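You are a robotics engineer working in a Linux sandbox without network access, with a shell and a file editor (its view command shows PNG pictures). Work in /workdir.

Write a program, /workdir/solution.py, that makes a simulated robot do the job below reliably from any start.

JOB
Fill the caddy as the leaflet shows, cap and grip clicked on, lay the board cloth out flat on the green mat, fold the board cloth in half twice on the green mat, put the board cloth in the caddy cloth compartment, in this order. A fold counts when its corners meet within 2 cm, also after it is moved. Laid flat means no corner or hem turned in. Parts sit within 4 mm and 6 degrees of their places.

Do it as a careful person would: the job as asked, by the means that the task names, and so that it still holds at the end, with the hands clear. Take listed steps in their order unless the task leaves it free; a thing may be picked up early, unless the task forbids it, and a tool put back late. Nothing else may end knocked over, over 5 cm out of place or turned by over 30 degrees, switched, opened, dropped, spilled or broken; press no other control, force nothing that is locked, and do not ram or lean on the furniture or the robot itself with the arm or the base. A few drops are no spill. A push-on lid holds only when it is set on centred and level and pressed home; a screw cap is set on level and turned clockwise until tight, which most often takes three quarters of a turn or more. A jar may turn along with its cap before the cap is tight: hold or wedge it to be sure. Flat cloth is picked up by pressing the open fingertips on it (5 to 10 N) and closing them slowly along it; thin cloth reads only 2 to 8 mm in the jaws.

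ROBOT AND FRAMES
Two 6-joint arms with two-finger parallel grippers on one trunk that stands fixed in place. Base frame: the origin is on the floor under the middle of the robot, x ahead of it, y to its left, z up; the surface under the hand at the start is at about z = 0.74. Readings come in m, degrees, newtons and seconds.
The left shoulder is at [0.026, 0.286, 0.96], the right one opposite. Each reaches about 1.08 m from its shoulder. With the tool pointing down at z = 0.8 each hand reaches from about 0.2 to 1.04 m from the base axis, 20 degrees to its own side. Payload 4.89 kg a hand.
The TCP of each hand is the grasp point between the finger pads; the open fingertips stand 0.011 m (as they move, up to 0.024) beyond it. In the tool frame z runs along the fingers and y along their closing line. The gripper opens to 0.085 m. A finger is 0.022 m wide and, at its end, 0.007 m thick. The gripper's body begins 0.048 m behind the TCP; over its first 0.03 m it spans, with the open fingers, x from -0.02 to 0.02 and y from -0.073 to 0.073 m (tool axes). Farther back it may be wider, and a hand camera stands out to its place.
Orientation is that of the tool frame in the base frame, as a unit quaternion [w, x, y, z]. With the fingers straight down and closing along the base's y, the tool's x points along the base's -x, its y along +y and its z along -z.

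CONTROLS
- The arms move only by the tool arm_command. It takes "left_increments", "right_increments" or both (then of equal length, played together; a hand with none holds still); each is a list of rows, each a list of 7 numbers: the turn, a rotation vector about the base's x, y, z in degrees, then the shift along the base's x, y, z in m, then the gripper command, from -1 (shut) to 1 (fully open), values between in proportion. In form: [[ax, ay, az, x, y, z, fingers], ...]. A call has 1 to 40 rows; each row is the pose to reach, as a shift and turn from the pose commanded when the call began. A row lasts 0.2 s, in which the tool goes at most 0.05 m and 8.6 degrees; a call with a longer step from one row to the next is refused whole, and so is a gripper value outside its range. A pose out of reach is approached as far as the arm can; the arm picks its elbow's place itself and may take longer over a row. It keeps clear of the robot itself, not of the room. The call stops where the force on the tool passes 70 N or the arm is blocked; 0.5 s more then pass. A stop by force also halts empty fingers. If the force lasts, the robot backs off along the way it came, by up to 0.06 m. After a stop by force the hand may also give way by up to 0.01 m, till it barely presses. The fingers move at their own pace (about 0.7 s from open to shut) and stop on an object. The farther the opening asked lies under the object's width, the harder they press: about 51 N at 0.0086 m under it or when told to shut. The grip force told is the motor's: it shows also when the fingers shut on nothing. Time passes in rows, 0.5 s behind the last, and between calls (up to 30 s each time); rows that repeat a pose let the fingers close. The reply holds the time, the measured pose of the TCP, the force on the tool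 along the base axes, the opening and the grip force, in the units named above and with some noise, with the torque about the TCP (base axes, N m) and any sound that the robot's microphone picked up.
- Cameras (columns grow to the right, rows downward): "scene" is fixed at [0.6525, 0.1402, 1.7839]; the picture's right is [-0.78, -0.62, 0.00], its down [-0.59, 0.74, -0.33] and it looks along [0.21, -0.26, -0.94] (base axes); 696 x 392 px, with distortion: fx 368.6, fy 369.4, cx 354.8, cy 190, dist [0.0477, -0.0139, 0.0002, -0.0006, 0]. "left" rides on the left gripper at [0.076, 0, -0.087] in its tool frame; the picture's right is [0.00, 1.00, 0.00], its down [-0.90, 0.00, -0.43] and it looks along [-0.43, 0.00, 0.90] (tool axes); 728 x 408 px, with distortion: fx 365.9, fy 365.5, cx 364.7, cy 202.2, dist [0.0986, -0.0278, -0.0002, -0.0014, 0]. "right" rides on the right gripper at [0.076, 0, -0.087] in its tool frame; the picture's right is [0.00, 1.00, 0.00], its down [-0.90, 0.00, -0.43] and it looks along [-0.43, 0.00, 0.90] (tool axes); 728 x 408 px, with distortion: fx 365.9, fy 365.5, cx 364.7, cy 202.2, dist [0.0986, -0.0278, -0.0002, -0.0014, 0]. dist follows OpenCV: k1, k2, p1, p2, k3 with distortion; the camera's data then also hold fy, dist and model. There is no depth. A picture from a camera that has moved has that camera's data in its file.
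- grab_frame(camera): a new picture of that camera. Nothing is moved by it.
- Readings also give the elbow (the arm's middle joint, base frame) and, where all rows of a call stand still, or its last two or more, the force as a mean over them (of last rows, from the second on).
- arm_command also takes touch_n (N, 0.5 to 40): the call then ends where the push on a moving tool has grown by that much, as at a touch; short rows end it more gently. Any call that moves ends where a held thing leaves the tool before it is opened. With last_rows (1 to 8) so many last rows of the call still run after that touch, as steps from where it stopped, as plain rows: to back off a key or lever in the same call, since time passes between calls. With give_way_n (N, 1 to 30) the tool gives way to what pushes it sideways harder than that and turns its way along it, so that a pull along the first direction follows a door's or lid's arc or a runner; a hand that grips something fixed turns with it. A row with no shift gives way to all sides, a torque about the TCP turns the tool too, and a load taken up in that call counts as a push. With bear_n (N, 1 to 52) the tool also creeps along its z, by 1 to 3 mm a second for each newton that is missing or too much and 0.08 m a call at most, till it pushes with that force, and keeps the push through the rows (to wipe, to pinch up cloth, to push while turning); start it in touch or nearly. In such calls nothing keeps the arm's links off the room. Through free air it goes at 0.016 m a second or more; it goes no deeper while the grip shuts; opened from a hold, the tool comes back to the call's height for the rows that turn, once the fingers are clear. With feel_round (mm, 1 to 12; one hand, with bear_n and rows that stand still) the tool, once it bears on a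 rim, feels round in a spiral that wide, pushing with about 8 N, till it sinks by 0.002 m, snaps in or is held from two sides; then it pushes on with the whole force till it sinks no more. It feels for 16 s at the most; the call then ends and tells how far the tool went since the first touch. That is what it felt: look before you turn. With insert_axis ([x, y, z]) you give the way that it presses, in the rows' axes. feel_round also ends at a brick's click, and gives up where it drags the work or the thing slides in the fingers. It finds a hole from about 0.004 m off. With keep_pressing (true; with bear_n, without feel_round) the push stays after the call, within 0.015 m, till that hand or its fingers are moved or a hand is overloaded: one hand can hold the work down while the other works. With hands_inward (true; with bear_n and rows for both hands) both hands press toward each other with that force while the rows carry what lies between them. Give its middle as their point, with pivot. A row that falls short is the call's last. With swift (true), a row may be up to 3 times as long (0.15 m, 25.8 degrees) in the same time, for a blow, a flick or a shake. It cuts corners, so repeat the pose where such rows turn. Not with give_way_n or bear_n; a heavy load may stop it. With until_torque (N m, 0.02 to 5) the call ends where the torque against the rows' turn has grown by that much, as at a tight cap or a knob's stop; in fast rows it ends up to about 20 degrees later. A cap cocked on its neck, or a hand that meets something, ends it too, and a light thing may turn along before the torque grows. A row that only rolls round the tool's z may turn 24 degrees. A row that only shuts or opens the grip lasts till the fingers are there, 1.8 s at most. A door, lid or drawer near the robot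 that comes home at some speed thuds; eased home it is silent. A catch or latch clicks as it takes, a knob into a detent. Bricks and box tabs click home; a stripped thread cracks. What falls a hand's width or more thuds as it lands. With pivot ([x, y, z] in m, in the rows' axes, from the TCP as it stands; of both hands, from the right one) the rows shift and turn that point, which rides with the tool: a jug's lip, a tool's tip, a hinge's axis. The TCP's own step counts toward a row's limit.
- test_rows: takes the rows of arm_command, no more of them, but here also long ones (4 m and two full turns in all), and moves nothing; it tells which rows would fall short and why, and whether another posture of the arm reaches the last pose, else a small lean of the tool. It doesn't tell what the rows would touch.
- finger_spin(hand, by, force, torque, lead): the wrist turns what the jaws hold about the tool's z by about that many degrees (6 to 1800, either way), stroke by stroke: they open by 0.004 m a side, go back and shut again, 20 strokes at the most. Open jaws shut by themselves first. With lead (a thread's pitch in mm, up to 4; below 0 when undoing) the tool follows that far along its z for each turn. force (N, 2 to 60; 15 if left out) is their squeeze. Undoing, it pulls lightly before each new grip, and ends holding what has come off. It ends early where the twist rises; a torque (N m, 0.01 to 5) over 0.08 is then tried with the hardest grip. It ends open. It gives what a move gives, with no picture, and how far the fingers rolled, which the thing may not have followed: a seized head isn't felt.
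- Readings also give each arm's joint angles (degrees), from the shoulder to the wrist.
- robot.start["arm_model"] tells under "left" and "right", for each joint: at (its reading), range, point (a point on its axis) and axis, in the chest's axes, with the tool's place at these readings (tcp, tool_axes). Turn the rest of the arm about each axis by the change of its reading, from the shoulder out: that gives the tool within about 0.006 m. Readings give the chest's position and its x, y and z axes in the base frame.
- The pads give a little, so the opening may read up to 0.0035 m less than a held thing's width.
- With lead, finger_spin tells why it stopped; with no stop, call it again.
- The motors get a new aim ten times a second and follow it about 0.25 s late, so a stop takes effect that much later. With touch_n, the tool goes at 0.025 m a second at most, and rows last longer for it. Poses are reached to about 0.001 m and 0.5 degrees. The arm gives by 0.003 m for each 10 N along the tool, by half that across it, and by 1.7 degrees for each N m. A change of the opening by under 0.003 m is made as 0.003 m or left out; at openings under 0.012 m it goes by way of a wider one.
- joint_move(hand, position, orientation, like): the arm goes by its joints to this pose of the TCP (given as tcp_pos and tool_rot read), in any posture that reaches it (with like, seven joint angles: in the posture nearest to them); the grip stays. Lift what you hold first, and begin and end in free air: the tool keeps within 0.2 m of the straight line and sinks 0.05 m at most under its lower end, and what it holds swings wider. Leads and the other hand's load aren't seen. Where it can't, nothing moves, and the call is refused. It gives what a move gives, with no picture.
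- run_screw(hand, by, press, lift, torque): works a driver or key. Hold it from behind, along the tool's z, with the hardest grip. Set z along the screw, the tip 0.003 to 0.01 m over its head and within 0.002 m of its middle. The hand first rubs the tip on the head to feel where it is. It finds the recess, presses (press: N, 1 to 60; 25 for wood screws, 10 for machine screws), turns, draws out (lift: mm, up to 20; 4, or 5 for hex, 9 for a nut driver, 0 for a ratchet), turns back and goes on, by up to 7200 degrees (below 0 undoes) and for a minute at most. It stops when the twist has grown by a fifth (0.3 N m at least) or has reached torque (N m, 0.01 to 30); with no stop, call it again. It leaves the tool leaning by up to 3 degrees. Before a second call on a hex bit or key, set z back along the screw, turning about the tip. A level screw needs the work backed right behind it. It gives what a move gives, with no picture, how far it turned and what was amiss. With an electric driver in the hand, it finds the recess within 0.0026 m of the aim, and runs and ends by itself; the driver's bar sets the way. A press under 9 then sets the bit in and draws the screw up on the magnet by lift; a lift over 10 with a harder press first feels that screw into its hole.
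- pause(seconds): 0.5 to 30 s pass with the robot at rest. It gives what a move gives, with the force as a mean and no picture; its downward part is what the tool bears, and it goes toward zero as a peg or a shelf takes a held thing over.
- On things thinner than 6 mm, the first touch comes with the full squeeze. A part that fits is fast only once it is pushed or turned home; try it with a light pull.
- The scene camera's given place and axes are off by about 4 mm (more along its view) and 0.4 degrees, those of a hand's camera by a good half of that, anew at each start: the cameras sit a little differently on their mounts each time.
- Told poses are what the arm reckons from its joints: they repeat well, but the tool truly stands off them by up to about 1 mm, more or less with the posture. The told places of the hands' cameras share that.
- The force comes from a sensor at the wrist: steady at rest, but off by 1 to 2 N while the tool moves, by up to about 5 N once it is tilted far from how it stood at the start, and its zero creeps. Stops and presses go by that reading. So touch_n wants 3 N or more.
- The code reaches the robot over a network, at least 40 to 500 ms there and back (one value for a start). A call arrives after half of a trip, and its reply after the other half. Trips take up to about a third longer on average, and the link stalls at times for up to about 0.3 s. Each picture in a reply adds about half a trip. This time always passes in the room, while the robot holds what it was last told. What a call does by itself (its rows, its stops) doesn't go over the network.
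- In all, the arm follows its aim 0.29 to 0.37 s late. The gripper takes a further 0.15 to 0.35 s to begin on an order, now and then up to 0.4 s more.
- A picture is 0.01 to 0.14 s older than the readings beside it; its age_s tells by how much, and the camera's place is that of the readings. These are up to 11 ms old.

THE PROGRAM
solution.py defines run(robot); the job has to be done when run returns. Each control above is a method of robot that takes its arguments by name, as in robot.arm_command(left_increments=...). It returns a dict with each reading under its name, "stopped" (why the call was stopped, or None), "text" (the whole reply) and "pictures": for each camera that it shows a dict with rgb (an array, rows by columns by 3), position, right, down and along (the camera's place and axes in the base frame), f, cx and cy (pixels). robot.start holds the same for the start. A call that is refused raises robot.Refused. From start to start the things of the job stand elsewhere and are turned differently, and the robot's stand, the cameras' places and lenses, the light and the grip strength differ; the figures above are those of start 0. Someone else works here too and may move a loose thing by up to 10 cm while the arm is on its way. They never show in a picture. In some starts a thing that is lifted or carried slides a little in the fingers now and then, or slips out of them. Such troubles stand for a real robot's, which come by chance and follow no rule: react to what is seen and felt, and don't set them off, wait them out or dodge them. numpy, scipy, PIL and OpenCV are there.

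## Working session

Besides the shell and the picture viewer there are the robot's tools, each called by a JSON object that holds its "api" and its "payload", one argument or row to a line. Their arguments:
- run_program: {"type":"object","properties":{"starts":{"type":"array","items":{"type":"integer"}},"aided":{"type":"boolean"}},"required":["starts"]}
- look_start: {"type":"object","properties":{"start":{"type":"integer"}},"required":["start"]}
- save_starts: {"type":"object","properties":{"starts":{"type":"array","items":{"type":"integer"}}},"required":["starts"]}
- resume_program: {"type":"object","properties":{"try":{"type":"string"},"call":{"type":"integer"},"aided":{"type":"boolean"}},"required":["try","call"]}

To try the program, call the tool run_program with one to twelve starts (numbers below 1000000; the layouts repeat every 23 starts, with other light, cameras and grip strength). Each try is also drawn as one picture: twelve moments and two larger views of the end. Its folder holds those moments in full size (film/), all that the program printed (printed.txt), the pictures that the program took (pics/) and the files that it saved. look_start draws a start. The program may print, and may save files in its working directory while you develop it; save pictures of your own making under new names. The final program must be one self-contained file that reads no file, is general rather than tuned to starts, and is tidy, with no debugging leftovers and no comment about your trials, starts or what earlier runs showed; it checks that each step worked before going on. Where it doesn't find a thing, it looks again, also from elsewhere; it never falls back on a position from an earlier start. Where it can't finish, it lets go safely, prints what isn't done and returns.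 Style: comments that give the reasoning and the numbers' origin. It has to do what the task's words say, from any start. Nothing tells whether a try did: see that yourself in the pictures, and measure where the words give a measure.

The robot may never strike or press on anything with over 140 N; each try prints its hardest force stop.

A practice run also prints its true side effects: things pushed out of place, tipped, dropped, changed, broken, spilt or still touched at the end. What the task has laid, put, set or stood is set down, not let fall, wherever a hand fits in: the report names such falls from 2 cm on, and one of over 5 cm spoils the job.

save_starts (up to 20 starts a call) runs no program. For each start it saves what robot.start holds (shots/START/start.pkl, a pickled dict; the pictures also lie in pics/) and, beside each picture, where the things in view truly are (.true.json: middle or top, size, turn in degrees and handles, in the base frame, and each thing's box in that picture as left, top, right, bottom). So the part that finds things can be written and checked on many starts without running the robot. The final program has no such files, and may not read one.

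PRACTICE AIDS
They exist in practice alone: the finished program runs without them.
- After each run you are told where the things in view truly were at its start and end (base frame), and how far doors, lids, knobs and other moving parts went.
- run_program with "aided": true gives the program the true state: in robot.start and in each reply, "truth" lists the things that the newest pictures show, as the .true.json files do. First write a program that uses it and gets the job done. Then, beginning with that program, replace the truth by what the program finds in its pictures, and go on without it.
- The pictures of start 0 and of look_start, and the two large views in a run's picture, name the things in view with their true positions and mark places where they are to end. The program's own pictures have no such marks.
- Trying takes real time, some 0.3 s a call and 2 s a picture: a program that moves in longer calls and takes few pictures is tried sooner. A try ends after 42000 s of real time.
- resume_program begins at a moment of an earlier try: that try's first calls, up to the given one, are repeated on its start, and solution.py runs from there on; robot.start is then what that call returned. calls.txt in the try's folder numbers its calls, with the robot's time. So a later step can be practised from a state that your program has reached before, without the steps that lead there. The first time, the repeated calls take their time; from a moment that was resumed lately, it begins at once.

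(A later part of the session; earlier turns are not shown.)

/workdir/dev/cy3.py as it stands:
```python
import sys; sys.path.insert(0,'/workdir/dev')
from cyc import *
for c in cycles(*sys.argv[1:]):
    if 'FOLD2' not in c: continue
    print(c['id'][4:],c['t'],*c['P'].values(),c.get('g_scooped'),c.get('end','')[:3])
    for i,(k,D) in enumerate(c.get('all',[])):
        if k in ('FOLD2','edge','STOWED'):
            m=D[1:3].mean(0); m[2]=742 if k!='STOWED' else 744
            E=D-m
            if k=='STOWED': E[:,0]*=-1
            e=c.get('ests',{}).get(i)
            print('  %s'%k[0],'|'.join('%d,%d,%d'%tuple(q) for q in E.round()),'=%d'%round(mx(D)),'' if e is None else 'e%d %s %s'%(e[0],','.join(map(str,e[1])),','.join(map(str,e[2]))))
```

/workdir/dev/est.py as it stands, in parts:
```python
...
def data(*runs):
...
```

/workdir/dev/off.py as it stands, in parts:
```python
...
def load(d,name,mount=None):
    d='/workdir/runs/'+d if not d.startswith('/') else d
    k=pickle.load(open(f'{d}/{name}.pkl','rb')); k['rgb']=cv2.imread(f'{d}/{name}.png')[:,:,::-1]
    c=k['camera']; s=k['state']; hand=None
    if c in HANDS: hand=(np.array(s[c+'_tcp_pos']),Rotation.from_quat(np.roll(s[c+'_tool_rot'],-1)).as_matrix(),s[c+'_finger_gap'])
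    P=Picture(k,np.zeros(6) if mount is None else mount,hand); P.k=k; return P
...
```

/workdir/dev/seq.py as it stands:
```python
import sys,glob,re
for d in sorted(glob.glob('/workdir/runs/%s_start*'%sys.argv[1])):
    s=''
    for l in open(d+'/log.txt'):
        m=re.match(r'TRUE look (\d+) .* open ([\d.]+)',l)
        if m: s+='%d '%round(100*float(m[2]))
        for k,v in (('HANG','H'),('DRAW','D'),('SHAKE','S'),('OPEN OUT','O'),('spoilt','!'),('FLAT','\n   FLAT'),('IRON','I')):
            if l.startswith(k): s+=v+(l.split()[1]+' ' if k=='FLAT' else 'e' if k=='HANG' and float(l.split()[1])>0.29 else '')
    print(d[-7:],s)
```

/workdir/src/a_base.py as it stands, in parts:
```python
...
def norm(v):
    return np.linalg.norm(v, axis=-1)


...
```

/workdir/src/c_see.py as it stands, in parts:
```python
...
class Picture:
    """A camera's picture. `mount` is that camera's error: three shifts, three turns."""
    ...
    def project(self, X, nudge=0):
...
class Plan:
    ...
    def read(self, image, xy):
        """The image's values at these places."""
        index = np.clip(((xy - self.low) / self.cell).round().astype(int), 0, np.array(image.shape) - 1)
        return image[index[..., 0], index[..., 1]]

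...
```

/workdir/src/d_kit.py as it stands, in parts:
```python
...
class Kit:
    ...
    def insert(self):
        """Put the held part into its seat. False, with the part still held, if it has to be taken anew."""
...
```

{"api": "run_program", "payload": {
  "starts": [165,175,176,179,180,181,182,183,184,185,186,193],
  "aided": true
}}

```text
start 165: the program ran to its end; ended at 2240 s after 928 calls; force stops 0; side effects: none; picture: runs/127_start165/film.png
truly, at the start (base frame, m): kit caddy middle [0.798, -0.118, 0.759], turned -111.0 degrees; kit pen middle [0.945, -0.428, 0.812], turned -90.0 degrees; kit pen middle [0.945, -0.336, 0.812], turned -90.0 degrees; kit pen middle [0.945, -0.474, 0.812], turned -90.0 degrees; kit pen middle [0.945, -0.382, 0.812], turned -90.0 degrees; cleaner bottle middle [0.866, -0.329, 0.798], turned -16.0 degrees; eraser pad middle [0.85, -0.508, 0.751], turned -65.0 degrees; spray cap middle [1.013, -0.329, 0.755], turned 27.0 degrees; eraser grip middle [0.757, -0.37, 0.751], turned -161.0 degrees; board cloth middle [0.825, 0.334, 0.761], its own corners [[0.769, 0.238, 0.744], [0.814, 0.323, 0.741], [0.835, 0.477, 0.741], [0.817, 0.282, 0.787]], 20% lying open; green mat top [0.835, 0.108, 0.742], turned -90.0 degrees; caddy cloth compartment top [0.75, -0.1, 0.746], turned -111.0 degrees
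truly, at the end (base frame, m): kit caddy middle [0.755, -0.292, 0.758], turned -90.0 degrees; kit pen middle [0.888, -0.208, 0.812], turned -39.0 degrees; kit pen middle [0.888, -0.245, 0.812], turned 36.0 degrees; kit pen middle [0.889, -0.281, 0.812], turned 7.0 degrees; kit pen middle [0.889, -0.316, 0.812], turned -9.0 degrees; cleaner bottle middle [0.859, -0.364, 0.803], turned 16.0 degrees; eraser pad middle [0.836, -0.257, 0.782], turned -90.0 degrees; spray cap middle [0.859, -0.364, 0.851], turned 50.0 degrees; eraser grip middle [0.836, -0.257, 0.797], turned -90.0 degrees; board cloth middle [0.761, 0.112, 0.757], its own corners [[0.65, 0.021, 0.743], [0.783, 0.17, 0.743], [0.793, 0.161, 0.743], [0.668, 0.013, 0.743]], 31% lying open; green mat top [0.835, 0.108, 0.742], turned -90.0 degrees; caddy cloth compartment top [0.703, -0.292, 0.744], turned -90.0 degrees
DONE kit 315
Giving up, because no attempt has come out neat. Not done: spreading, folding and stowing the cloth.

start 175: the program ran to its end; ended at 1835 s after 721 calls; force stops 0; side effects: none; picture: runs/127_start175/film.png
truly, at the start (base frame, m): kit caddy middle [0.879, -0.101, 0.76], turned 162.0 degrees; kit pen middle [0.945, -0.428, 0.812], turned -90.0 degrees; kit pen middle [0.945, -0.336, 0.812], turned -90.0 degrees; kit pen middle [0.945, -0.474, 0.812], turned -90.0 degrees; kit pen middle [0.945, -0.382, 0.812], turned -90.0 degrees; cleaner bottle middle [0.699, -0.504, 0.798], turned -116.0 degrees; eraser pad middle [0.641, -0.366, 0.751], turned 87.0 degrees; spray cap middle [1.026, -0.375, 0.755], turned 13.0 degrees; eraser grip middle [0.819, -0.423, 0.751], turned 100.0 degrees; board cloth middle [0.777, 0.317, 0.756], its own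 corners [[0.678, 0.297, 0.741], [0.766, 0.324, 0.741], [0.863, 0.415, 0.742], [0.778, 0.241, 0.743]], 28% lying open; green mat top [0.835, 0.108, 0.742], turned -90.0 degrees; caddy cloth compartment top [0.896, -0.052, 0.746], turned 162.0 degrees
truly, at the end (base frame, m): kit caddy middle [0.753, -0.293, 0.758], turned -89.0 degrees; kit pen middle [0.886, -0.209, 0.812], turned 31.0 degrees; kit pen middle [0.886, -0.245, 0.812], turned 42.0 degrees; kit pen middle [0.887, -0.281, 0.812], turned 27.0 degrees; kit pen middle [0.888, -0.317, 0.812], turned 19.0 degrees; cleaner bottle middle [0.858, -0.365, 0.803], turned 35.0 degrees; eraser pad middle [0.834, -0.258, 0.782], turned -89.0 degrees; spray cap middle [0.858, -0.365, 0.851], turned 155.0 degrees; eraser grip middle [0.834, -0.258, 0.797], turned -89.0 degrees; board cloth middle [0.7, -0.288, 0.748], its own corners [[0.639, -0.216, 0.745], [0.631, -0.218, 0.758], [0.624, -0.219, 0.747], [0.626, -0.221, 0.746]], 27% lying open; green mat top [0.835, 0.108, 0.742], turned -90.0 degrees; caddy cloth compartment top [0.701, -0.294, 0.744], turned -89.0 degrees
  felt cap 7 [-0.0037  0.0034  0.0147] [-0.02 -0.99  8.05] 0.0245
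Looking again, because there is no room to set the cap down.
   found cap [ 0.7775 -0.3927  0.74  ] 1.0000
DONE kit 391

start 176: the program ran to its end; ended at 2252 s after 879 calls; force stops 0; side effects: none; picture: runs/127_start176/film.png
truly, at the start (base frame, m): kit caddy middle [0.804, -0.075, 0.76], turned -117.0 degrees; kit pen middle [0.945, -0.428, 0.812], turned -90.0 degrees; kit pen middle [0.945, -0.336, 0.812], turned -90.0 degrees; kit pen middle [0.945, -0.474, 0.812], turned -90.0 degrees; kit pen middle [0.945, -0.382, 0.812], turned -90.0 degrees; cleaner bottle middle [1.066, -0.413, 0.798], turned -94.0 degrees; eraser pad middle [0.724, -0.311, 0.751], turned 73.0 degrees; spray cap middle [0.892, -0.27, 0.755], turned 34.0 degrees; eraser grip middle [0.875, -0.367, 0.751], turned 83.0 degrees; board cloth middle [0.864, 0.303, 0.761], its own corners [[0.786, 0.222, 0.746], [0.854, 0.292, 0.741], [0.876, 0.432, 0.741], [0.848, 0.232, 0.782]], 20% lying open; green mat top [0.835, 0.108, 0.742], turned -90.0 degrees; caddy cloth compartment top [0.758, -0.052, 0.746], turned -117.0 degrees
truly, at the end (base frame, m): kit caddy middle [0.755, -0.295, 0.758], turned -90.0 degrees; kit pen middle [0.889, -0.213, 0.812], turned -12.0 degrees; kit pen middle [0.889, -0.249, 0.812], turned 39.0 degrees; kit pen middle [0.889, -0.285, 0.812], turned -3.0 degrees; kit pen middle [0.889, -0.321, 0.812], turned -3.0 degrees; cleaner bottle middle [0.86, -0.369, 0.803], turned -52.0 degrees; eraser pad middle [0.838, -0.26, 0.782], turned 90.0 degrees; spray cap middle [0.86, -0.369, 0.851], turned 67.0 degrees; eraser grip middle [0.838, -0.26, 0.797], turned 90.0 degrees; board cloth middle [0.662, 0.109, 0.732], its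 own corners [[0.571, -0.033, 0.67], [0.569, 0.254, 0.668], [0.798, 0.25, 0.743], [0.796, -0.035, 0.743]], 77% lying open; green mat top [0.835, 0.108, 0.742], turned -90.0 degrees; caddy cloth compartment top [0.703, -0.296, 0.744], turned -90.0 degrees
MOVED grip True
NOT IN PLACE bottle
   found bottle [ 0.8225 -0.1901  0.7464] 1.0000
DONE kit 381
Giving up, because no attempt has come out neat. Not done: spreading, folding and stowing the cloth.

start 179: the program ran to its end; ended at 2266 s after 916 calls; force stops 0; side effects: none; picture: runs/127_start179/film.png
truly, at the start (base frame, m): kit caddy middle [0.794, -0.119, 0.759], turned -112.0 degrees; kit pen middle [0.945, -0.428, 0.812], turned -90.0 degrees; kit pen middle [0.945, -0.336, 0.812], turned -90.0 degrees; kit pen middle [0.945, -0.474, 0.812], turned -90.0 degrees; kit pen middle [0.945, -0.382, 0.812], turned -90.0 degrees; cleaner bottle middle [1.045, -0.321, 0.798], turned -108.0 degrees; eraser pad middle [0.74, -0.369, 0.751], turned 91.0 degrees; spray cap middle [1.022, -0.413, 0.755], turned -68.0 degrees; eraser grip middle [0.854, -0.412, 0.751], turned -12.0 degrees; board cloth middle [0.842, 0.327, 0.762], its own corners [[0.782, 0.236, 0.747], [0.821, 0.331, 0.741], [0.87, 0.465, 0.741], [0.839, 0.269, 0.764]], 19% lying open; green mat top [0.835, 0.108, 0.742], turned -90.0 degrees; caddy cloth compartment top [0.746, -0.099, 0.746], turned -112.0 degrees
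truly, at the end (base frame, m): kit caddy middle [0.754, -0.293, 0.758], turned -90.0 degrees; kit pen middle [0.888, -0.211, 0.812], turned -31.0 degrees; kit pen middle [0.888, -0.247, 0.812], turned 47.0 degrees; kit pen middle [0.888, -0.283, 0.812], turned 3.0 degrees; kit pen middle [0.888, -0.319, 0.812], turned 0.0 degrees; cleaner bottle middle [0.858, -0.367, 0.803], turned -81.0 degrees; eraser pad middle [0.837, -0.258, 0.782], turned 90.0 degrees; spray cap middle [0.858, -0.367, 0.851], turned -35.0 degrees; eraser grip middle [0.837, -0.258, 0.797], turned 90.0 degrees; board cloth middle [0.657, 0.132, 0.731], its own corners [[0.554, -0.009, 0.676], [0.801, -0.005, 0.743], [0.78, 0.287, 0.741], [0.56, 0.257, 0.666]], 75% lying open; green mat top [0.835, 0.108, 0.742], turned -90.0 degrees; caddy cloth compartment top [0.702, -0.293, 0.744], turned -90.0 degrees
MOVED grip False
NOT IN PLACE bottle
   found bottle [ 0.8428 -0.2288  0.7465] 1.0000
boxed in cap
DONE kit 342
Giving up, because no attempt has come out neat. Not done: spreading, folding and stowing the cloth.

start 180: the program ran to its end; ended at 2219 s after 915 calls; force stops 0; side effects: none; picture: runs/127_start180/film.png
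truly, at the start (base frame, m): kit caddy middle [0.745, -0.111, 0.76], turned -170.0 degrees; kit pen middle [0.945, -0.428, 0.812], turned -90.0 degrees; kit pen middle [0.945, -0.336, 0.812], turned -90.0 degrees; kit pen middle [0.945, -0.474, 0.812], turned -90.0 degrees; kit pen middle [0.945, -0.382, 0.812], turned -90.0 degrees; cleaner bottle middle [0.865, -0.376, 0.798], turned -69.0 degrees; eraser pad middle [1.04, -0.467, 0.751], turned -120.0 degrees; spray cap middle [0.687, -0.394, 0.755], turned 105.0 degrees; eraser grip middle [0.77, -0.488, 0.751], turned 153.0 degrees; board cloth middle [0.833, 0.367, 0.76], its own corners [[0.729, 0.318, 0.741], [0.835, 0.364, 0.741], [0.917, 0.474, 0.741], [0.836, 0.306, 0.741]], 22% lying open; green mat top [0.835, 0.108, 0.742], turned -90.0 degrees; caddy cloth compartment top [0.735, -0.06, 0.746], turned -170.0 degrees
truly, at the end (base frame, m): kit caddy middle [0.754, -0.296, 0.758], turned -90.0 degrees; kit pen middle [0.887, -0.213, 0.812], turned 3.0 degrees; kit pen middle [0.887, -0.248, 0.812], turned 40.0 degrees; kit pen middle [0.888, -0.284, 0.812], turned 6.0 degrees; kit pen middle [0.888, -0.321, 0.812], turned -2.0 degrees; cleaner bottle middle [0.858, -0.368, 0.803], turned 22.0 degrees; eraser pad middle [0.835, -0.26, 0.782], turned -90.0 degrees; spray cap middle [0.858, -0.368, 0.851], turned -157.0 degrees; eraser grip middle [0.835, -0.26, 0.797], turned -90.0 degrees; board cloth middle [0.813, 0.101, 0.744], its own corners [[0.96, -0.048, 0.743], [0.669, -0.04, 0.748], [0.666, 0.25, 0.743], [0.959, 0.246, 0.743]], 100% lying open; green mat top [0.835, 0.108, 0.742], turned -90.0 degrees; caddy cloth compartment top [0.702, -0.296, 0.744], turned -90.0 degrees
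DONE kit 302
Giving up, because no attempt has come out neat. Not done: spreading, folding and stowing the cloth.

start 181: the program ran to its end; ended at 1860 s after 827 calls; force stops 0; side effects: none; picture: runs/127_start181/film.png
truly, at the start (base frame, m): kit caddy middle [0.876, -0.032, 0.76], turned -152.0 degrees; kit pen middle [0.945, -0.428, 0.812], turned -90.0 degrees; kit pen middle [0.945, -0.336, 0.812], turned -90.0 degrees; kit pen middle [0.945, -0.474, 0.812], turned -90.0 degrees; kit pen middle [0.945, -0.382, 0.812], turned -90.0 degrees; cleaner bottle middle [1.022, -0.536, 0.798], turned -98.0 degrees; eraser pad middle [0.681, -0.345, 0.751], turned 91.0 degrees; spray cap middle [0.875, -0.475, 0.755], turned 24.0 degrees; eraser grip middle [0.797, -0.384, 0.751], turned 154.0 degrees; board cloth middle [0.835, 0.378, 0.76], its own corners [[0.767, 0.287, 0.741], [0.861, 0.357, 0.741], [0.846, 0.514, 0.741], [0.879, 0.317, 0.75]], 21% lying open; green mat top [0.835, 0.108, 0.742], turned -90.0 degrees; caddy cloth compartment top [0.852, 0.015, 0.747], turned -152.0 degrees
truly, at the end (base frame, m): kit caddy middle [0.753, -0.289, 0.758], turned -89.0 degrees; kit pen middle [0.886, -0.204, 0.812], turned 8.0 degrees; kit pen middle [0.886, -0.241, 0.812], turned 44.0 degrees; kit pen middle [0.886, -0.277, 0.812], turned 0.0 degrees; kit pen middle [0.887, -0.313, 0.812], turned 3.0 degrees; cleaner bottle middle [0.859, -0.361, 0.803], turned -11.0 degrees; eraser pad middle [0.834, -0.253, 0.782], turned 91.0 degrees; spray cap middle [0.859, -0.361, 0.851], turned 109.0 degrees; eraser grip middle [0.834, -0.253, 0.797], turned -89.0 degrees; board cloth middle [0.701, -0.289, 0.748], its own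 corners [[0.627, -0.223, 0.745], [0.629, -0.22, 0.746], [0.634, -0.217, 0.748], [0.639, -0.218, 0.746]], 27% lying open; green mat top [0.835, 0.108, 0.742], turned -90.0 degrees; caddy cloth compartment top [0.701, -0.29, 0.744], turned -89.0 degrees
DONE kit 310

start 182: the program ran to its end; ended at 1906 s after 697 calls; force stops 0; side effects: none; picture: runs/127_start182/film.png
truly, at the start (base frame, m): kit caddy middle [0.804, -0.158, 0.759], turned -97.0 degrees; kit pen middle [0.945, -0.478, 0.812], turned -90.0 degrees; kit pen middle [0.945, -0.386, 0.812], turned -90.0 degrees; kit pen middle [0.945, -0.524, 0.812], turned -90.0 degrees; kit pen middle [0.945, -0.432, 0.812], turned -90.0 degrees; cleaner bottle middle [1.039, -0.176, 0.798], turned 113.0 degrees; eraser pad middle [0.782, -0.405, 0.751], turned 174.0 degrees; spray cap middle [0.745, -0.338, 0.755], turned -43.0 degrees; eraser grip middle [0.836, -0.644, 0.751], turned -23.0 degrees; board cloth middle [0.867, 0.278, 0.762], its own corners [[0.743, 0.261, 0.743], [0.884, 0.273, 0.741], [0.904, 0.383, 0.741], [0.884, 0.178, 0.749]], 21% lying open; green mat top [0.835, 0.058, 0.742], turned -90.0 degrees; caddy cloth compartment top [0.753, -0.151, 0.746], turned -97.0 degrees
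truly, at the end (base frame, m): kit caddy middle [0.753, -0.3, 0.758], turned -91.0 degrees; kit pen middle [0.889, -0.221, 0.812], turned -42.0 degrees; kit pen middle [0.888, -0.257, 0.812], turned 40.0 degrees; kit pen middle [0.887, -0.293, 0.812], turned -1.0 degrees; kit pen middle [0.887, -0.329, 0.812], turned -3.0 degrees; cleaner bottle middle [0.856, -0.377, 0.803], turned 115.0 degrees; eraser pad middle [0.835, -0.269, 0.782], turned -91.0 degrees; spray cap middle [0.856, -0.377, 0.851], turned -28.0 degrees; eraser grip middle [0.835, -0.269, 0.797], turned 89.0 degrees; board cloth middle [0.698, -0.296, 0.748], its own corners [[0.634, -0.218, 0.753], [0.638, -0.223, 0.745], [0.627, -0.227, 0.745], [0.626, -0.226, 0.754]], 27% lying open; green mat top [0.835, 0.058, 0.742], turned -90.0 degrees; caddy cloth compartment top [0.701, -0.299, 0.744], turned -91.0 degrees
MOVED grip False
NOT IN PLACE bottle
   found bottle [ 0.8777 -0.2472  0.7459] 1.0000
DONE kit 441

start 183: the program ran to its end; ended at 1644 s after 696 calls; force stops 0; side effects: none; picture: runs/127_start183/film.png
truly, at the start (base frame, m): kit caddy middle [0.828, -0.1, 0.76], turned -70.0 degrees; kit pen middle [0.945, -0.428, 0.812], turned -90.0 degrees; kit pen middle [0.945, -0.336, 0.812], turned -90.0 degrees; kit pen middle [0.945, -0.474, 0.812], turned -90.0 degrees; kit pen middle [0.945, -0.382, 0.812], turned -90.0 degrees; cleaner bottle middle [0.842, -0.543, 0.798], turned -91.0 degrees; eraser pad middle [0.645, -0.319, 0.751], turned 151.0 degrees; spray cap middle [0.68, -0.435, 0.755], turned 51.0 degrees; eraser grip middle [0.831, -0.327, 0.751], turned -60.0 degrees; board cloth middle [0.815, 0.403, 0.761], its own corners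 [[0.741, 0.312, 0.744], [0.815, 0.401, 0.741], [0.82, 0.545, 0.741], [0.841, 0.337, 0.757]], 20% lying open; green mat top [0.835, 0.108, 0.742], turned -90.0 degrees; caddy cloth compartment top [0.779, -0.118, 0.745], turned -70.0 degrees
truly, at the end (base frame, m): kit caddy middle [0.753, -0.293, 0.758], turned -90.0 degrees; kit pen middle [0.887, -0.21, 0.812], turned -70.0 degrees; kit pen middle [0.887, -0.246, 0.812], turned 35.0 degrees; kit pen middle [0.887, -0.282, 0.812], turned -4.0 degrees; kit pen middle [0.888, -0.319, 0.812], turned -3.0 degrees; cleaner bottle middle [0.858, -0.367, 0.803], turned -75.0 degrees; eraser pad middle [0.835, -0.26, 0.782], turned 91.0 degrees; spray cap middle [0.858, -0.367, 0.851], turned 56.0 degrees; eraser grip middle [0.835, -0.26, 0.797], turned -89.0 degrees; board cloth middle [0.709, -0.297, 0.749], its own corners [[0.64, -0.236, 0.745], [0.63, -0.239, 0.753], [0.624, -0.235, 0.753], [0.628, -0.243, 0.745]], 26% lying open; green mat top [0.835, 0.108, 0.742], turned -90.0 degrees; caddy cloth compartment top [0.701, -0.294, 0.744], turned -90.0 degrees
DONE kit 339

start 184: the program ran to its end; ended at 2230 s after 937 calls; force stops 0; side effects: none; picture: runs/127_start184/film.png
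truly, at the start (base frame, m): kit caddy middle [0.789, -0.145, 0.76], turned -145.0 degrees; kit pen middle [0.945, -0.478, 0.812], turned -90.0 degrees; kit pen middle [0.945, -0.386, 0.812], turned -90.0 degrees; kit pen middle [0.945, -0.524, 0.812], turned -90.0 degrees; kit pen middle [0.945, -0.432, 0.812], turned -90.0 degrees; cleaner bottle middle [0.655, -0.416, 0.798], turned 12.0 degrees; eraser pad middle [1.045, -0.431, 0.751], turned 72.0 degrees; spray cap middle [0.698, -0.48, 0.755], turned 83.0 degrees; eraser grip middle [0.811, -0.456, 0.751], turned -10.0 degrees; board cloth middle [0.79, 0.314, 0.761], its own corners [[0.676, 0.291, 0.743], [0.779, 0.32, 0.741], [0.885, 0.412, 0.741], [0.739, 0.26, 0.794]], 20% lying open; green mat top [0.835, 0.058, 0.742], turned -90.0 degrees; caddy cloth compartment top [0.759, -0.103, 0.746], turned -145.0 degrees
truly, at the end (base frame, m): kit caddy middle [0.753, -0.3, 0.758], turned -91.0 degrees; kit pen middle [0.888, -0.22, 0.812], turned -17.0 degrees; kit pen middle [0.887, -0.257, 0.812], turned 37.0 degrees; kit pen middle [0.887, -0.293, 0.812], turned 0.0 degrees; kit pen middle [0.887, -0.329, 0.812], turned 2.0 degrees; cleaner bottle middle [0.857, -0.376, 0.803], turned 78.0 degrees; eraser pad middle [0.835, -0.267, 0.782], turned 89.0 degrees; spray cap middle [0.857, -0.376, 0.851], turned 157.0 degrees; eraser grip middle [0.835, -0.267, 0.797], turned 89.0 degrees; board cloth middle [0.812, 0.064, 0.744], its own corners [[0.668, 0.215, 0.745], [0.661, -0.081, 0.745], [0.957, -0.084, 0.743], [0.965, 0.208, 0.745]], 99% lying open; green mat top [0.835, 0.058, 0.742], turned -90.0 degrees; caddy cloth compartment top [0.701, -0.3, 0.744], turned -91.0 degrees
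DONE kit 307
Giving up, because no attempt has come out neat. Not done: spreading, folding and stowing the cloth.

start 185: the program ran to its end; ended at 2235 s after 958 calls; force stops 0; side effects: none; picture: runs/127_start185/film.png
truly, at the start (base frame, m): kit caddy middle [0.814, -0.057, 0.76], turned -106.0 degrees; kit pen middle [0.945, -0.428, 0.812], turned -90.0 degrees; kit pen middle [0.945, -0.336, 0.812], turned -90.0 degrees; kit pen middle [0.945, -0.474, 0.812], turned -90.0 degrees; kit pen middle [0.945, -0.382, 0.812], turned -90.0 degrees; cleaner bottle middle [0.83, -0.413, 0.798], turned 84.0 degrees; eraser pad middle [0.701, -0.431, 0.751], turned -91.0 degrees; spray cap middle [0.903, -0.46, 0.755], turned 94.0 degrees; eraser grip middle [1.088, -0.351, 0.751], turned 43.0 degrees; board cloth middle [0.807, 0.395, 0.761], its own corners [[0.713, 0.338, 0.741], [0.814, 0.37, 0.741], [0.873, 0.502, 0.741], [0.808, 0.344, 0.751]], 20% lying open; green mat top [0.835, 0.108, 0.742], turned -90.0 degrees; caddy cloth compartment top [0.764, -0.043, 0.746], turned -106.0 degrees
truly, at the end (base frame, m): kit caddy middle [0.756, -0.299, 0.758], turned -90.0 degrees; kit pen middle [0.889, -0.216, 0.812], turned -22.0 degrees; kit pen middle [0.889, -0.252, 0.812], turned 30.0 degrees; kit pen middle [0.889, -0.289, 0.812], turned 5.0 degrees; kit pen middle [0.89, -0.324, 0.812], turned -6.0 degrees; cleaner bottle middle [0.86, -0.373, 0.803], turned 116.0 degrees; eraser pad middle [0.838, -0.264, 0.782], turned -90.0 degrees; spray cap middle [0.86, -0.373, 0.851], turned 129.0 degrees; eraser grip middle [0.838, -0.264, 0.797], turned 90.0 degrees; board cloth middle [0.658, 0.097, 0.731], its own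 corners [[0.792, -0.052, 0.744], [0.797, 0.241, 0.743], [0.571, 0.244, 0.666], [0.558, -0.04, 0.664]], 78% lying open; green mat top [0.835, 0.108, 0.742], turned -90.0 degrees; caddy cloth compartment top [0.704, -0.299, 0.744], turned -90.0 degrees
DONE kit 314
Giving up, because no attempt has come out neat. Not done: spreading, folding and stowing the cloth.

start 186: the program ran to its end; ended at 1848 s after 774 calls; force stops 0; side effects: none; picture: runs/127_start186/film.png
truly, at the start (base frame, m): kit caddy middle [0.76, -0.118, 0.759], turned -177.0 degrees; kit pen middle [0.945, -0.428, 0.812], turned -90.0 degrees; kit pen middle [0.945, -0.336, 0.812], turned -90.0 degrees; kit pen middle [0.945, -0.474, 0.812], turned -90.0 degrees; kit pen middle [0.945, -0.382, 0.812], turned -90.0 degrees; cleaner bottle middle [0.968, -0.253, 0.798], turned -42.0 degrees; eraser pad middle [0.825, -0.399, 0.751], turned -119.0 degrees; spray cap middle [1.024, -0.455, 0.755], turned 141.0 degrees; eraser grip middle [0.737, -0.581, 0.751], turned 166.0 degrees; board cloth middle [0.87, 0.356, 0.76], its own corners [[0.759, 0.319, 0.741], [0.872, 0.333, 0.741], [0.947, 0.454, 0.741], [0.874, 0.292, 0.742]], 23% lying open; green mat top [0.835, 0.108, 0.742], turned -90.0 degrees; caddy cloth compartment top [0.758, -0.066, 0.746], turned -177.0 degrees
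truly, at the end (base frame, m): kit caddy middle [0.754, -0.29, 0.758], turned -89.0 degrees; kit pen middle [0.888, -0.207, 0.812], turned 12.0 degrees; kit pen middle [0.888, -0.244, 0.812], turned 37.0 degrees; kit pen middle [0.889, -0.279, 0.812], turned 12.0 degrees; kit pen middle [0.889, -0.316, 0.812], turned 6.0 degrees; cleaner bottle middle [0.86, -0.363, 0.803], turned 45.0 degrees; eraser pad middle [0.835, -0.255, 0.782], turned -90.0 degrees; spray cap middle [0.86, -0.363, 0.851], turned -116.0 degrees; eraser grip middle [0.835, -0.255, 0.797], turned -90.0 degrees; board cloth middle [0.701, -0.287, 0.748], its own corners [[0.641, -0.216, 0.75], [0.631, -0.219, 0.75], [0.63, -0.214, 0.751], [0.635, -0.213, 0.753]], 26% lying open; green mat top [0.835, 0.108, 0.742], turned -90.0 degrees; caddy cloth compartment top [0.702, -0.291, 0.744], turned -89.0 degrees
MOVED pad False
DONE kit 337

start 193: the program ran to its end; ended at 2034 s after 789 calls; force stops 0; side effects: none; picture: runs/127_start193/film.png
truly, at the start (base frame, m): kit caddy middle [0.881, -0.304, 0.758], turned -89.0 degrees; kit pen middle [0.945, -0.528, 0.812], turned -90.0 degrees; kit pen middle [0.945, -0.436, 0.812], turned -90.0 degrees; kit pen middle [0.945, -0.574, 0.812], turned -90.0 degrees; kit pen middle [0.945, -0.482, 0.812], turned -90.0 degrees; cleaner bottle middle [0.956, -0.623, 0.798], turned 35.0 degrees; eraser pad middle [0.653, -0.49, 0.751], turned -156.0 degrees; spray cap middle [1.027, -0.49, 0.755], turned 69.0 degrees; eraser grip middle [0.789, -0.506, 0.751], turned -138.0 degrees; board cloth middle [0.882, 0.263, 0.758], its own corners [[0.772, 0.229, 0.742], [0.879, 0.228, 0.741], [0.927, 0.386, 0.745], [0.921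, 0.161, 0.743]], 30% lying open; green mat top [0.835, 0.008, 0.742], turned -90.0 degrees; caddy cloth compartment top [0.829, -0.305, 0.744], turned -89.0 degrees
truly, at the end (base frame, m): kit caddy middle [0.757, -0.3, 0.758], turned -91.0 degrees; kit pen middle [0.892, -0.22, 0.812], turned -72.0 degrees; kit pen middle [0.892, -0.256, 0.812], turned -3.0 degrees; kit pen middle [0.891, -0.292, 0.812], turned 13.0 degrees; kit pen middle [0.891, -0.328, 0.812], turned -78.0 degrees; cleaner bottle middle [0.861, -0.376, 0.803], turned -116.0 degrees; eraser pad middle [0.841, -0.269, 0.782], turned -91.0 degrees; spray cap middle [0.861, -0.376, 0.851], turned 73.0 degrees; eraser grip middle [0.841, -0.269, 0.797], turned -91.0 degrees; board cloth middle [0.702, -0.297, 0.748], its own corners [[0.624, -0.228, 0.749], [0.627, -0.236, 0.745], [0.64, -0.229, 0.746], [0.63, -0.226, 0.75]], 26% lying open; green mat top [0.835, 0.008, 0.742], turned -90.0 degrees; caddy cloth compartment top [0.705, -0.3, 0.744], turned -91.0 degrees
boxed in cap
DONE kit 386
```

```bash
cd /workdir; python3 dev/seq.py 127; python3 dev/cy3.py 127
```

```text
tart165 20 O40 H35 S27 S30 S33 He45 45 H47 S36 He43 H80 H77 77 D97 97 I98 98 H77 77 D100 100 
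   FLAT1015 51 26 26 26 26 26 S25 S37 S31 S40 H49 H43 H45 H37 H42 H72 H76 76 D99 99 I100 
   FLAT1914 49 49 H79 79 D100 
   FLAT2047 51 27 27 S31 
tart175 28 O64 H71 H77 77 D100 
   FLAT654 52 27 27 27 27 27 S20 S38 S30 He50 H75 75 D98 
   FLAT1255 50 50 H77 77 D98 
   FLAT1392 52 52 H78 78 D100 
   FLAT1542 51 26 26 26 27 
tart176 20 O43 H58 H!42 He42 S30 !30 S36 S45 H67 H76 76 D100 100 
   FLAT958 50 26 26 26 26 27 27 S23 S34 !34 S41 H75 H77 77 D99 I100 H79 79 H77 77 D100 100 I100 H79 79 D100 100 
   FLAT1926 51 27 27 S54 H70 H77 77 
tart179 19 O19 S33 S32 S33 S42 H44 H!41 H35 S36 S32 S30 S38 He46 H41 H56 H78 78 D98 I98 
   FLAT1148 52 26 26 27 27 27 27 S26 S31 S38 H51 H76 76 H77 77 D98 I98 
   FLAT1810 51 51 H55 H51 H48 He37 37 He40 40 H65 H75 75 
tart180 22 O62 H75 H77 77 H79 79 D100 I100 
   FLAT598 51 47 H60 H78 78 D100 
   FLAT830 50 26 26 26 26 27 27 S20 S22 S39 H55 H78 D98 98 I97 H78 D100 I100 
   FLAT1555 50 28 27 26 26 S34 S37 H34 S39 H48 H58 H74 74 H79 79 D100 I100 
tart181 21 O24 S34 S35 He46 H70 H78 78 D100 I100 
   FLAT676 51 28 25 25 28 28 S25 S37 H37 H61 H75 75 H79 79 H78 78 D100 I100 
   FLAT1351 52 49 H77 77 H77 77 D100 
   FLAT1594 51 27 27 27 27 
tart182 21 O43 H76 H69 69 H76 76 H80 80 D100 
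   FLAT813 51 27 27 27 27 27 S!19 19 S20 S36 S31 S37 S59 H67 67 H77 77 D99 I99 
   FLAT1603 51 26 25 25 27 
tart183 20 O19 S44 H42 H66 H77 77 D100 
   FLAT629 51 27 26 26 27 27 S23 S30 S28 S40 H49 S!43 He46 46 H!46 46 H74 H76 76 D99 I99 
   FLAT1386 51 26 26 26 26 
tart184 20 O35 S33 S38 H38 S50 He38 H43 H35 35 S36 S37 H42 H75 D99 
   FLAT966 51 26 26 S42 H47 H60 H68 68 H79 H74 H80 80 H75 75 D100 !94 H77 77 D99 
   FLAT1673 50 50 H73 73 D100 
   FLAT1800 51 48 H60 H77 77 D99 H77 77 D99 
   FLAT2096 52 52 H78 78 D99 
tart185 20 O61 H74 74 D100 100 I100 100 
   FLAT500 52 26 27 27 26 26 S27 S28 S29 S32 S43 H40 H34 S43 H65 H74 74 H75 75 H72 72 H77 77 H74 74 H77 77 H75 75 D100 100 I100 100 
   FLAT1608 50 27 26 27 27 26 28 28 S33 !35 S47 H59 H74 74 H78 78 
tart186 23 O57 H78 H77 77 D100 
   FLAT554 51 28 28 S32 S29 S30 S37 H35 S45 H59 H70 H69 H68 H76 H75 75 D99 
   FLAT1256 50 27 27 S38 He55 55 H72 72 D100 I100 
   FLAT1596 52 26 26 26 26 
tart193 30 O73 H79 H77 77 H78 78 D100 
   FLAT675 52 27 27 27 26 26 26 S23 S25 S!20 20 S31 S35 S45 S41 H58 H78 H71 71 H77 77 D100 
   FLAT1508 51 48 H77 77 D99 I99 
   FLAT1751 51 27 27 27 26 
165 1015 0.036 [6.5] ACC
  F -10,0,1|0,2,1|0,-2,5|-10,-4,19 =21 e9 1,1,1 154,149,-2
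  e -4,2,1|0,2,2|0,-2,5|-11,-4,19 =21 e6 0,1,1 152,146,-2
  S -7,7,9|1,3,7|-1,-3,2|-13,2,1 =15 e15 -6,6,6 157,152,8
165 2047 None SPO
  F -17,6,1|0,-4,1|0,4,7|-24,8,20 =33 e31 -27,8,11 163,155,5
175 654 0.036 [5.8] SPO
  F -8,-4,1|-2,-2,2|2,2,3|-4,0,6 =11 e11 -8,1,2 155,150,-3
  e -6,-2,1|0,-2,2|0,2,4|-8,-2,6 =9 e11 -11,0,3 150,148,-2
  S -10,8,5|0,2,6|0,-2,4|-12,-1,1 =15 e20 -10,2,3 159,157,6
175 1542 0.046 [6.8] ACC
  F -10,0,1|0,0,2|0,0,3|-4,-4,6 =11 e12 -7,-7,2 155,147,-3
  e -6,5,1|0,1,3|0,-1,4|-6,-4,7 =11 e10 -7,-9,3 149,149,-3
  S -6,2,14|1,1,3|-1,-1,2|-14,4,1 =15 e15 -6,1,10 157,149,8
176 958 0.046 [5.9] SPO
  F -11,0,1|-1,2,2|1,-2,4|-12,-4,6 =14 e14 -12,-9,3 154,154,-4
  e -6,2,2|0,2,3|0,-2,5|-16,-5,7 =17 e16 -12,-7,8 152,148,-2
  e -6,-3,1|0,0,2|0,0,4|-16,-2,6 =17 e17 -16,1,4 151,148,-2
  S -11,6,15|0,2,15|0,-2,10|-19,-4,8 =21 e26 -9,8,9 160,155,23
176 1926 None SPO
  F -7,4,1|-1,2,1|1,-2,2|-9,0,15 =17 e20 -16,2,7 156,150,-1
179 1148 0.036 [6.5] ACC
  F -9,1,1|-3,5,3|3,-5,7|-7,3,10 =15 e14 -7,1,1 156,150,-3
  e -4,6,1|-2,6,5|2,-6,9|-9,2,10 =16 e11 -9,-5,6 152,151,-1
  S -2,2,12|-1,4,5|1,-4,3|-14,4,3 =17 e11 2,1,2 155,150,8
180 830 0.046 [6.8] SPO
  F -8,-2,1|0,-2,2|0,2,5|-4,0,6 =9 e10 -6,1,1 154,151,0
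  e -10,2,1|0,0,1|0,0,6|-12,-7,6 =16 e16 -14,-9,2 150,147,-1
  e -10,1,1|0,0,1|0,0,6|-14,-1,6 =16 e17 -17,2,2 147,146,-1
  S 4,-4,5|2,0,2|-2,0,1|-28,8,1 =34 e22 4,-5,5 160,156,2
180 1555 None SPO
  F -18,22,1|0,14,9|0,-14,5|-4,-6,6 =41 e49 -4,-31,2 159,174,7
  F -18,14,1|0,8,6|0,-8,7|-8,0,6 =29 e23 -8,-15,3 160,161,3
  F -16,6,1|0,8,7|0,-8,7|-10,6,6 =21 e22 -12,2,1 160,151,4
181 676 0.046 [6.5] SPO
  F -8,0,1|0,-1,3|0,1,4|-7,4,7 =9 e15 -8,4,5 157,152,-1
  e -4,2,2|0,0,3|0,0,4|-8,4,8 =11 e13 -11,1,2 152,148,0
  S -6,9,8|2,1,9|-2,-1,6|-14,2,1 =18 e22 -8,1,2 160,155,12
181 1594 0.036 [6.1] ACC
  F -5,1,1|-2,1,5|2,-1,6|-4,2,6 =9 e11 -7,2,3 154,150,2
  e -4,2,1|-2,1,6|2,-1,7|-6,2,7 =9 e11 -7,2,2 153,148,4
  S -6,4,4|-1,2,2|1,-2,1|-11,4,2 =13 e15 -6,3,3 157,152,0
182 813 0.036 [3.7] SPO
  F -6,2,1|-2,3,2|2,-3,6|-2,-3,9 =11 e13 -3,-6,5 156,156,-2
  e -2,5,1|-2,3,3|2,-3,7|-4,-2,9 =11 e10 -4,-9,4 151,154,-4
  S -6,8,7|2,2,3|-2,-2,1|-12,6,1 =15 e20 -7,1,4 159,154,3
182 1603 0.046 [6.5] ACC
  F -8,2,1|-1,0,1|1,0,9|-6,3,12 =12 e13 -8,4,3 156,150,5
  e -2,3,2|0,0,2|0,0,10|-6,1,13 =13 e11 -10,1,2 149,148,3
  S -8,8,9|0,0,10|0,0,1|-12,4,1 =15 e14 -7,3,6 156,154,7
183 629 0.046 [5.3] ACC
  F -8,-4,2|0,-2,4|0,2,9|-5,0,14 =13 e10 -7,4,4 154,150,6
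  e -4,0,5|0,-1,7|0,1,12|-5,-1,15 =10 e13 -7,3,6 150,147,10
  S -3,-1,5|2,0,2|-2,0,1|-12,4,1 =15 e10 0,0,0 154,149,1
183 1386 0.046 [7.1] ACC
  F -9,2,1|-1,4,3|1,-4,13|-5,0,14 =17 e10 -5,-6,8 154,152,2
  e -4,8,2|0,4,3|0,-4,13|-6,0,14 =17 e12 -7,-9,7 150,154,-2
  S -4,0,9|2,4,9|-2,-4,1|-14,3,1 =18 e14 -3,3,8 154,151,11
184 966 None SPO
  F -8,1,1|-2,-3,2|2,3,7|-10,-3,19 =19 e18 -11,-5,14 157,151,4
185 500 0.046 [5.3] ACC
  F -8,0,1|-1,4,3|1,-4,6|-5,2,8 =11 e14 -7,1,2 156,154,-1
  e -2,8,1|0,4,2|0,-4,6|-4,2,8 =14 e11 -5,-7,4 149,155,-4
  S -2,4,8|2,2,4|-2,-2,1|-12,6,1 =16 e11 1,1,3 155,151,5
185 1608 0.036 [3.5] SPO
  F -8,17,1|2,15,8|-2,-15,11|-8,-6,11 =34 e48 -11,-25,5 163,173,7
  F -8,9,1|2,10,8|-2,-10,9|-12,3,10 =21 e16 -14,-6,6 156,157,6
  e 0,17,1|4,13,7|-4,-13,9|-12,0,9 =31 e28 -12,-19,6 152,163,1
  e 2,10,1|4,9,8|-4,-9,9|-14,9,8 =21 e18 -17,2,3 152,151,4
  S -4,1,15|0,2,2|0,-2,2|-34,26,7 =44 e42 -34,2,2 164,168,9
186 554 None SPO
  F -12,2,1|0,-4,1|0,4,2|-18,8,3 =22 e23 -19,5,1 161,154,-5
186 1256 None SPO
  F -8,-4,1|0,-7,3|0,7,1|-8,15,14 =26 e39 -9,7,7 159,169,5
186 1596 0.046 [6.7] ACC
  F -9,-2,1|0,0,2|0,0,4|-4,2,9 =10 e8 -8,2,1 152,149,1
  e -2,2,2|0,0,3|0,0,5|-6,2,8 =9 e10 -9,0,0 149,147,-2
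  S -4,4,9|0,2,7|0,-2,6|-10,0,6 =11 e14 2,3,5 154,151,11
193 675 0.036 [2.7] ACC
  F -9,-2,1|0,0,2|0,0,5|-7,-1,6 =10 e10 -9,0,0 154,151,-3
  e -8,6,1|0,1,1|0,-1,6|-10,-4,9 =14 e14 -11,-11,5 152,151,-6
  S -4,4,6|0,2,5|0,-2,3|-14,0,1 =16 e11 1,3,2 155,152,7
193 1751 0.036 [3.2] ACC
  F -16,4,1|0,4,1|0,-4,9|-6,2,8 =20 e13 -8,-2,4 156,150,-7
  e -9,8,1|1,4,2|-1,-4,10|-9,0,9 =16 e13 -11,-8,5 153,153,-5
  S -4,6,6|2,4,5|-2,-4,1|-14,3,2 =16 e12 1,3,3 155,153,7
```

```bash
cd /workdir && cat dev/off.py; cat > dev/views.py <<'E'
import sys,glob,re,pickle,cv2,ast,numpy as np
sys.path.insert(0,'/workdir'); import solution as S
S.dbg=lambda *a,**k:None
def cases(*runs):
    for run in runs:
      for d in sorted(glob.glob('/workdir/runs/%s_start*'%run)):
        mounts={'left':np.zeros(6),'right':np.zeros(6)}; L=open(d+'/log.txt').read().split('\n')
        for i,l in enumerate(L):
            if l.startswith('mat '): mounts['left']=np.array(l.split('[')[-1].strip(' ]').split(),float)
            if l.startswith('calibrated'): mounts['right']=np.array(l.split('[')[-1].strip(' ]').split(),float)
            m=re.match(r'TRUE (FOLD2|edge|STOWED) (\d+) (\[\[.*\]\]) open',l)
            if m: tag,t,C=m[1],int(m[2]),np.array(ast.literal_eval(m[3]))
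            if l.startswith('VIEW'):
                w=l.replace('[',' ').replace(']',' ').split()
                yield dict(d=d,id=d[-3:]+'@%d'%t,n=int(w[1]),hand=w[2],floor=float(w[3]),corner=np.array(w[4:7],float),tag=tag,C=C,mount=mounts[w[2]],way=-1 if tag=='STOWED' else 1,line=L[i+1],true=max(np.linalg.norm(a-b) for a in C for b in C))
def pic(c,k):
    f=glob.glob(c['d']+'/v%03d_*.pkl'%(c['n']+k))[0]; data=pickle.load(open(f,'rb')); data['rgb']=cv2.imread(f[:-3]+'png')[:,:,::-1]
    st=data['state']; h=c['hand']
    R=S.Rotation.from_quat(np.roll(st[h+'_tool_rot'],-1)).as_matrix()
    return S.Picture(data,c['mount'],(np.array(st[h+'_tcp_pos']),R,st[h+'_finger_gap']))
def crop(c,k,r=45,z=3):
    p=pic(c,k); uv=p.project(c['C']); m=uv.mean(0).round().astype(int)
    im=cv2.copyMakeBorder(p.data['rgb'][:,:,::-1],r,r,r,r,0)[m[1]:m[1]+2*r,m[0]:m[0]+2*r]; im=cv2.resize(im,None,fx=z,fy=z,interpolation=cv2.INTER_CUBIC)
    t=uv[c['C'][:,2].argmax()]; cv2.circle(im,tuple(((t-m+r+.5)*z).astype(int)),2,(255,0,0),-1)
    cv2.putText(im,c['id']+' %d'%(1000*c['true']+.5),(3,14),0,0.5,(255,255,255),1); return im
if __name__=='__main__':
    rows=[np.hstack([crop(c,k) for k in (-2,-1,0,1)]) for c in cases(sys.argv[1]) if c['tag']=='FOLD2' and any(c['id'].startswith(s) for s in sys.argv[2:])]
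    cv2.imwrite('/workdir/dev/a.png',np.vstack(rows))
E
python3 dev/views.py 127 165@1 184 176@2
```

```text
import sys,glob,re,pickle,cv2,numpy as np
sys.path.insert(0,'/workdir'); import solution; from solution import *
def load(d,name,mount=None):
    d='/workdir/runs/'+d if not d.startswith('/') else d
    k=pickle.load(open(f'{d}/{name}.pkl','rb')); k['rgb']=cv2.imread(f'{d}/{name}.png')[:,:,::-1]
    c=k['camera']; s=k['state']; hand=None
    if c in HANDS: hand=(np.array(s[c+'_tcp_pos']),Rotation.from_quat(np.roll(s[c+'_tool_rot'],-1)).as_matrix(),s[c+'_finger_gap'])
    P=Picture(k,np.zeros(6) if mount is None else mount,hand); P.k=k; return P
def eyes(y0):
    class A: truth=None
    e=Eyes(A()); e.mat=Thing('mat',[0.835,y0,MAT_Z]); return e
solution.dbg=lambda *a,**k: print(*a)
```

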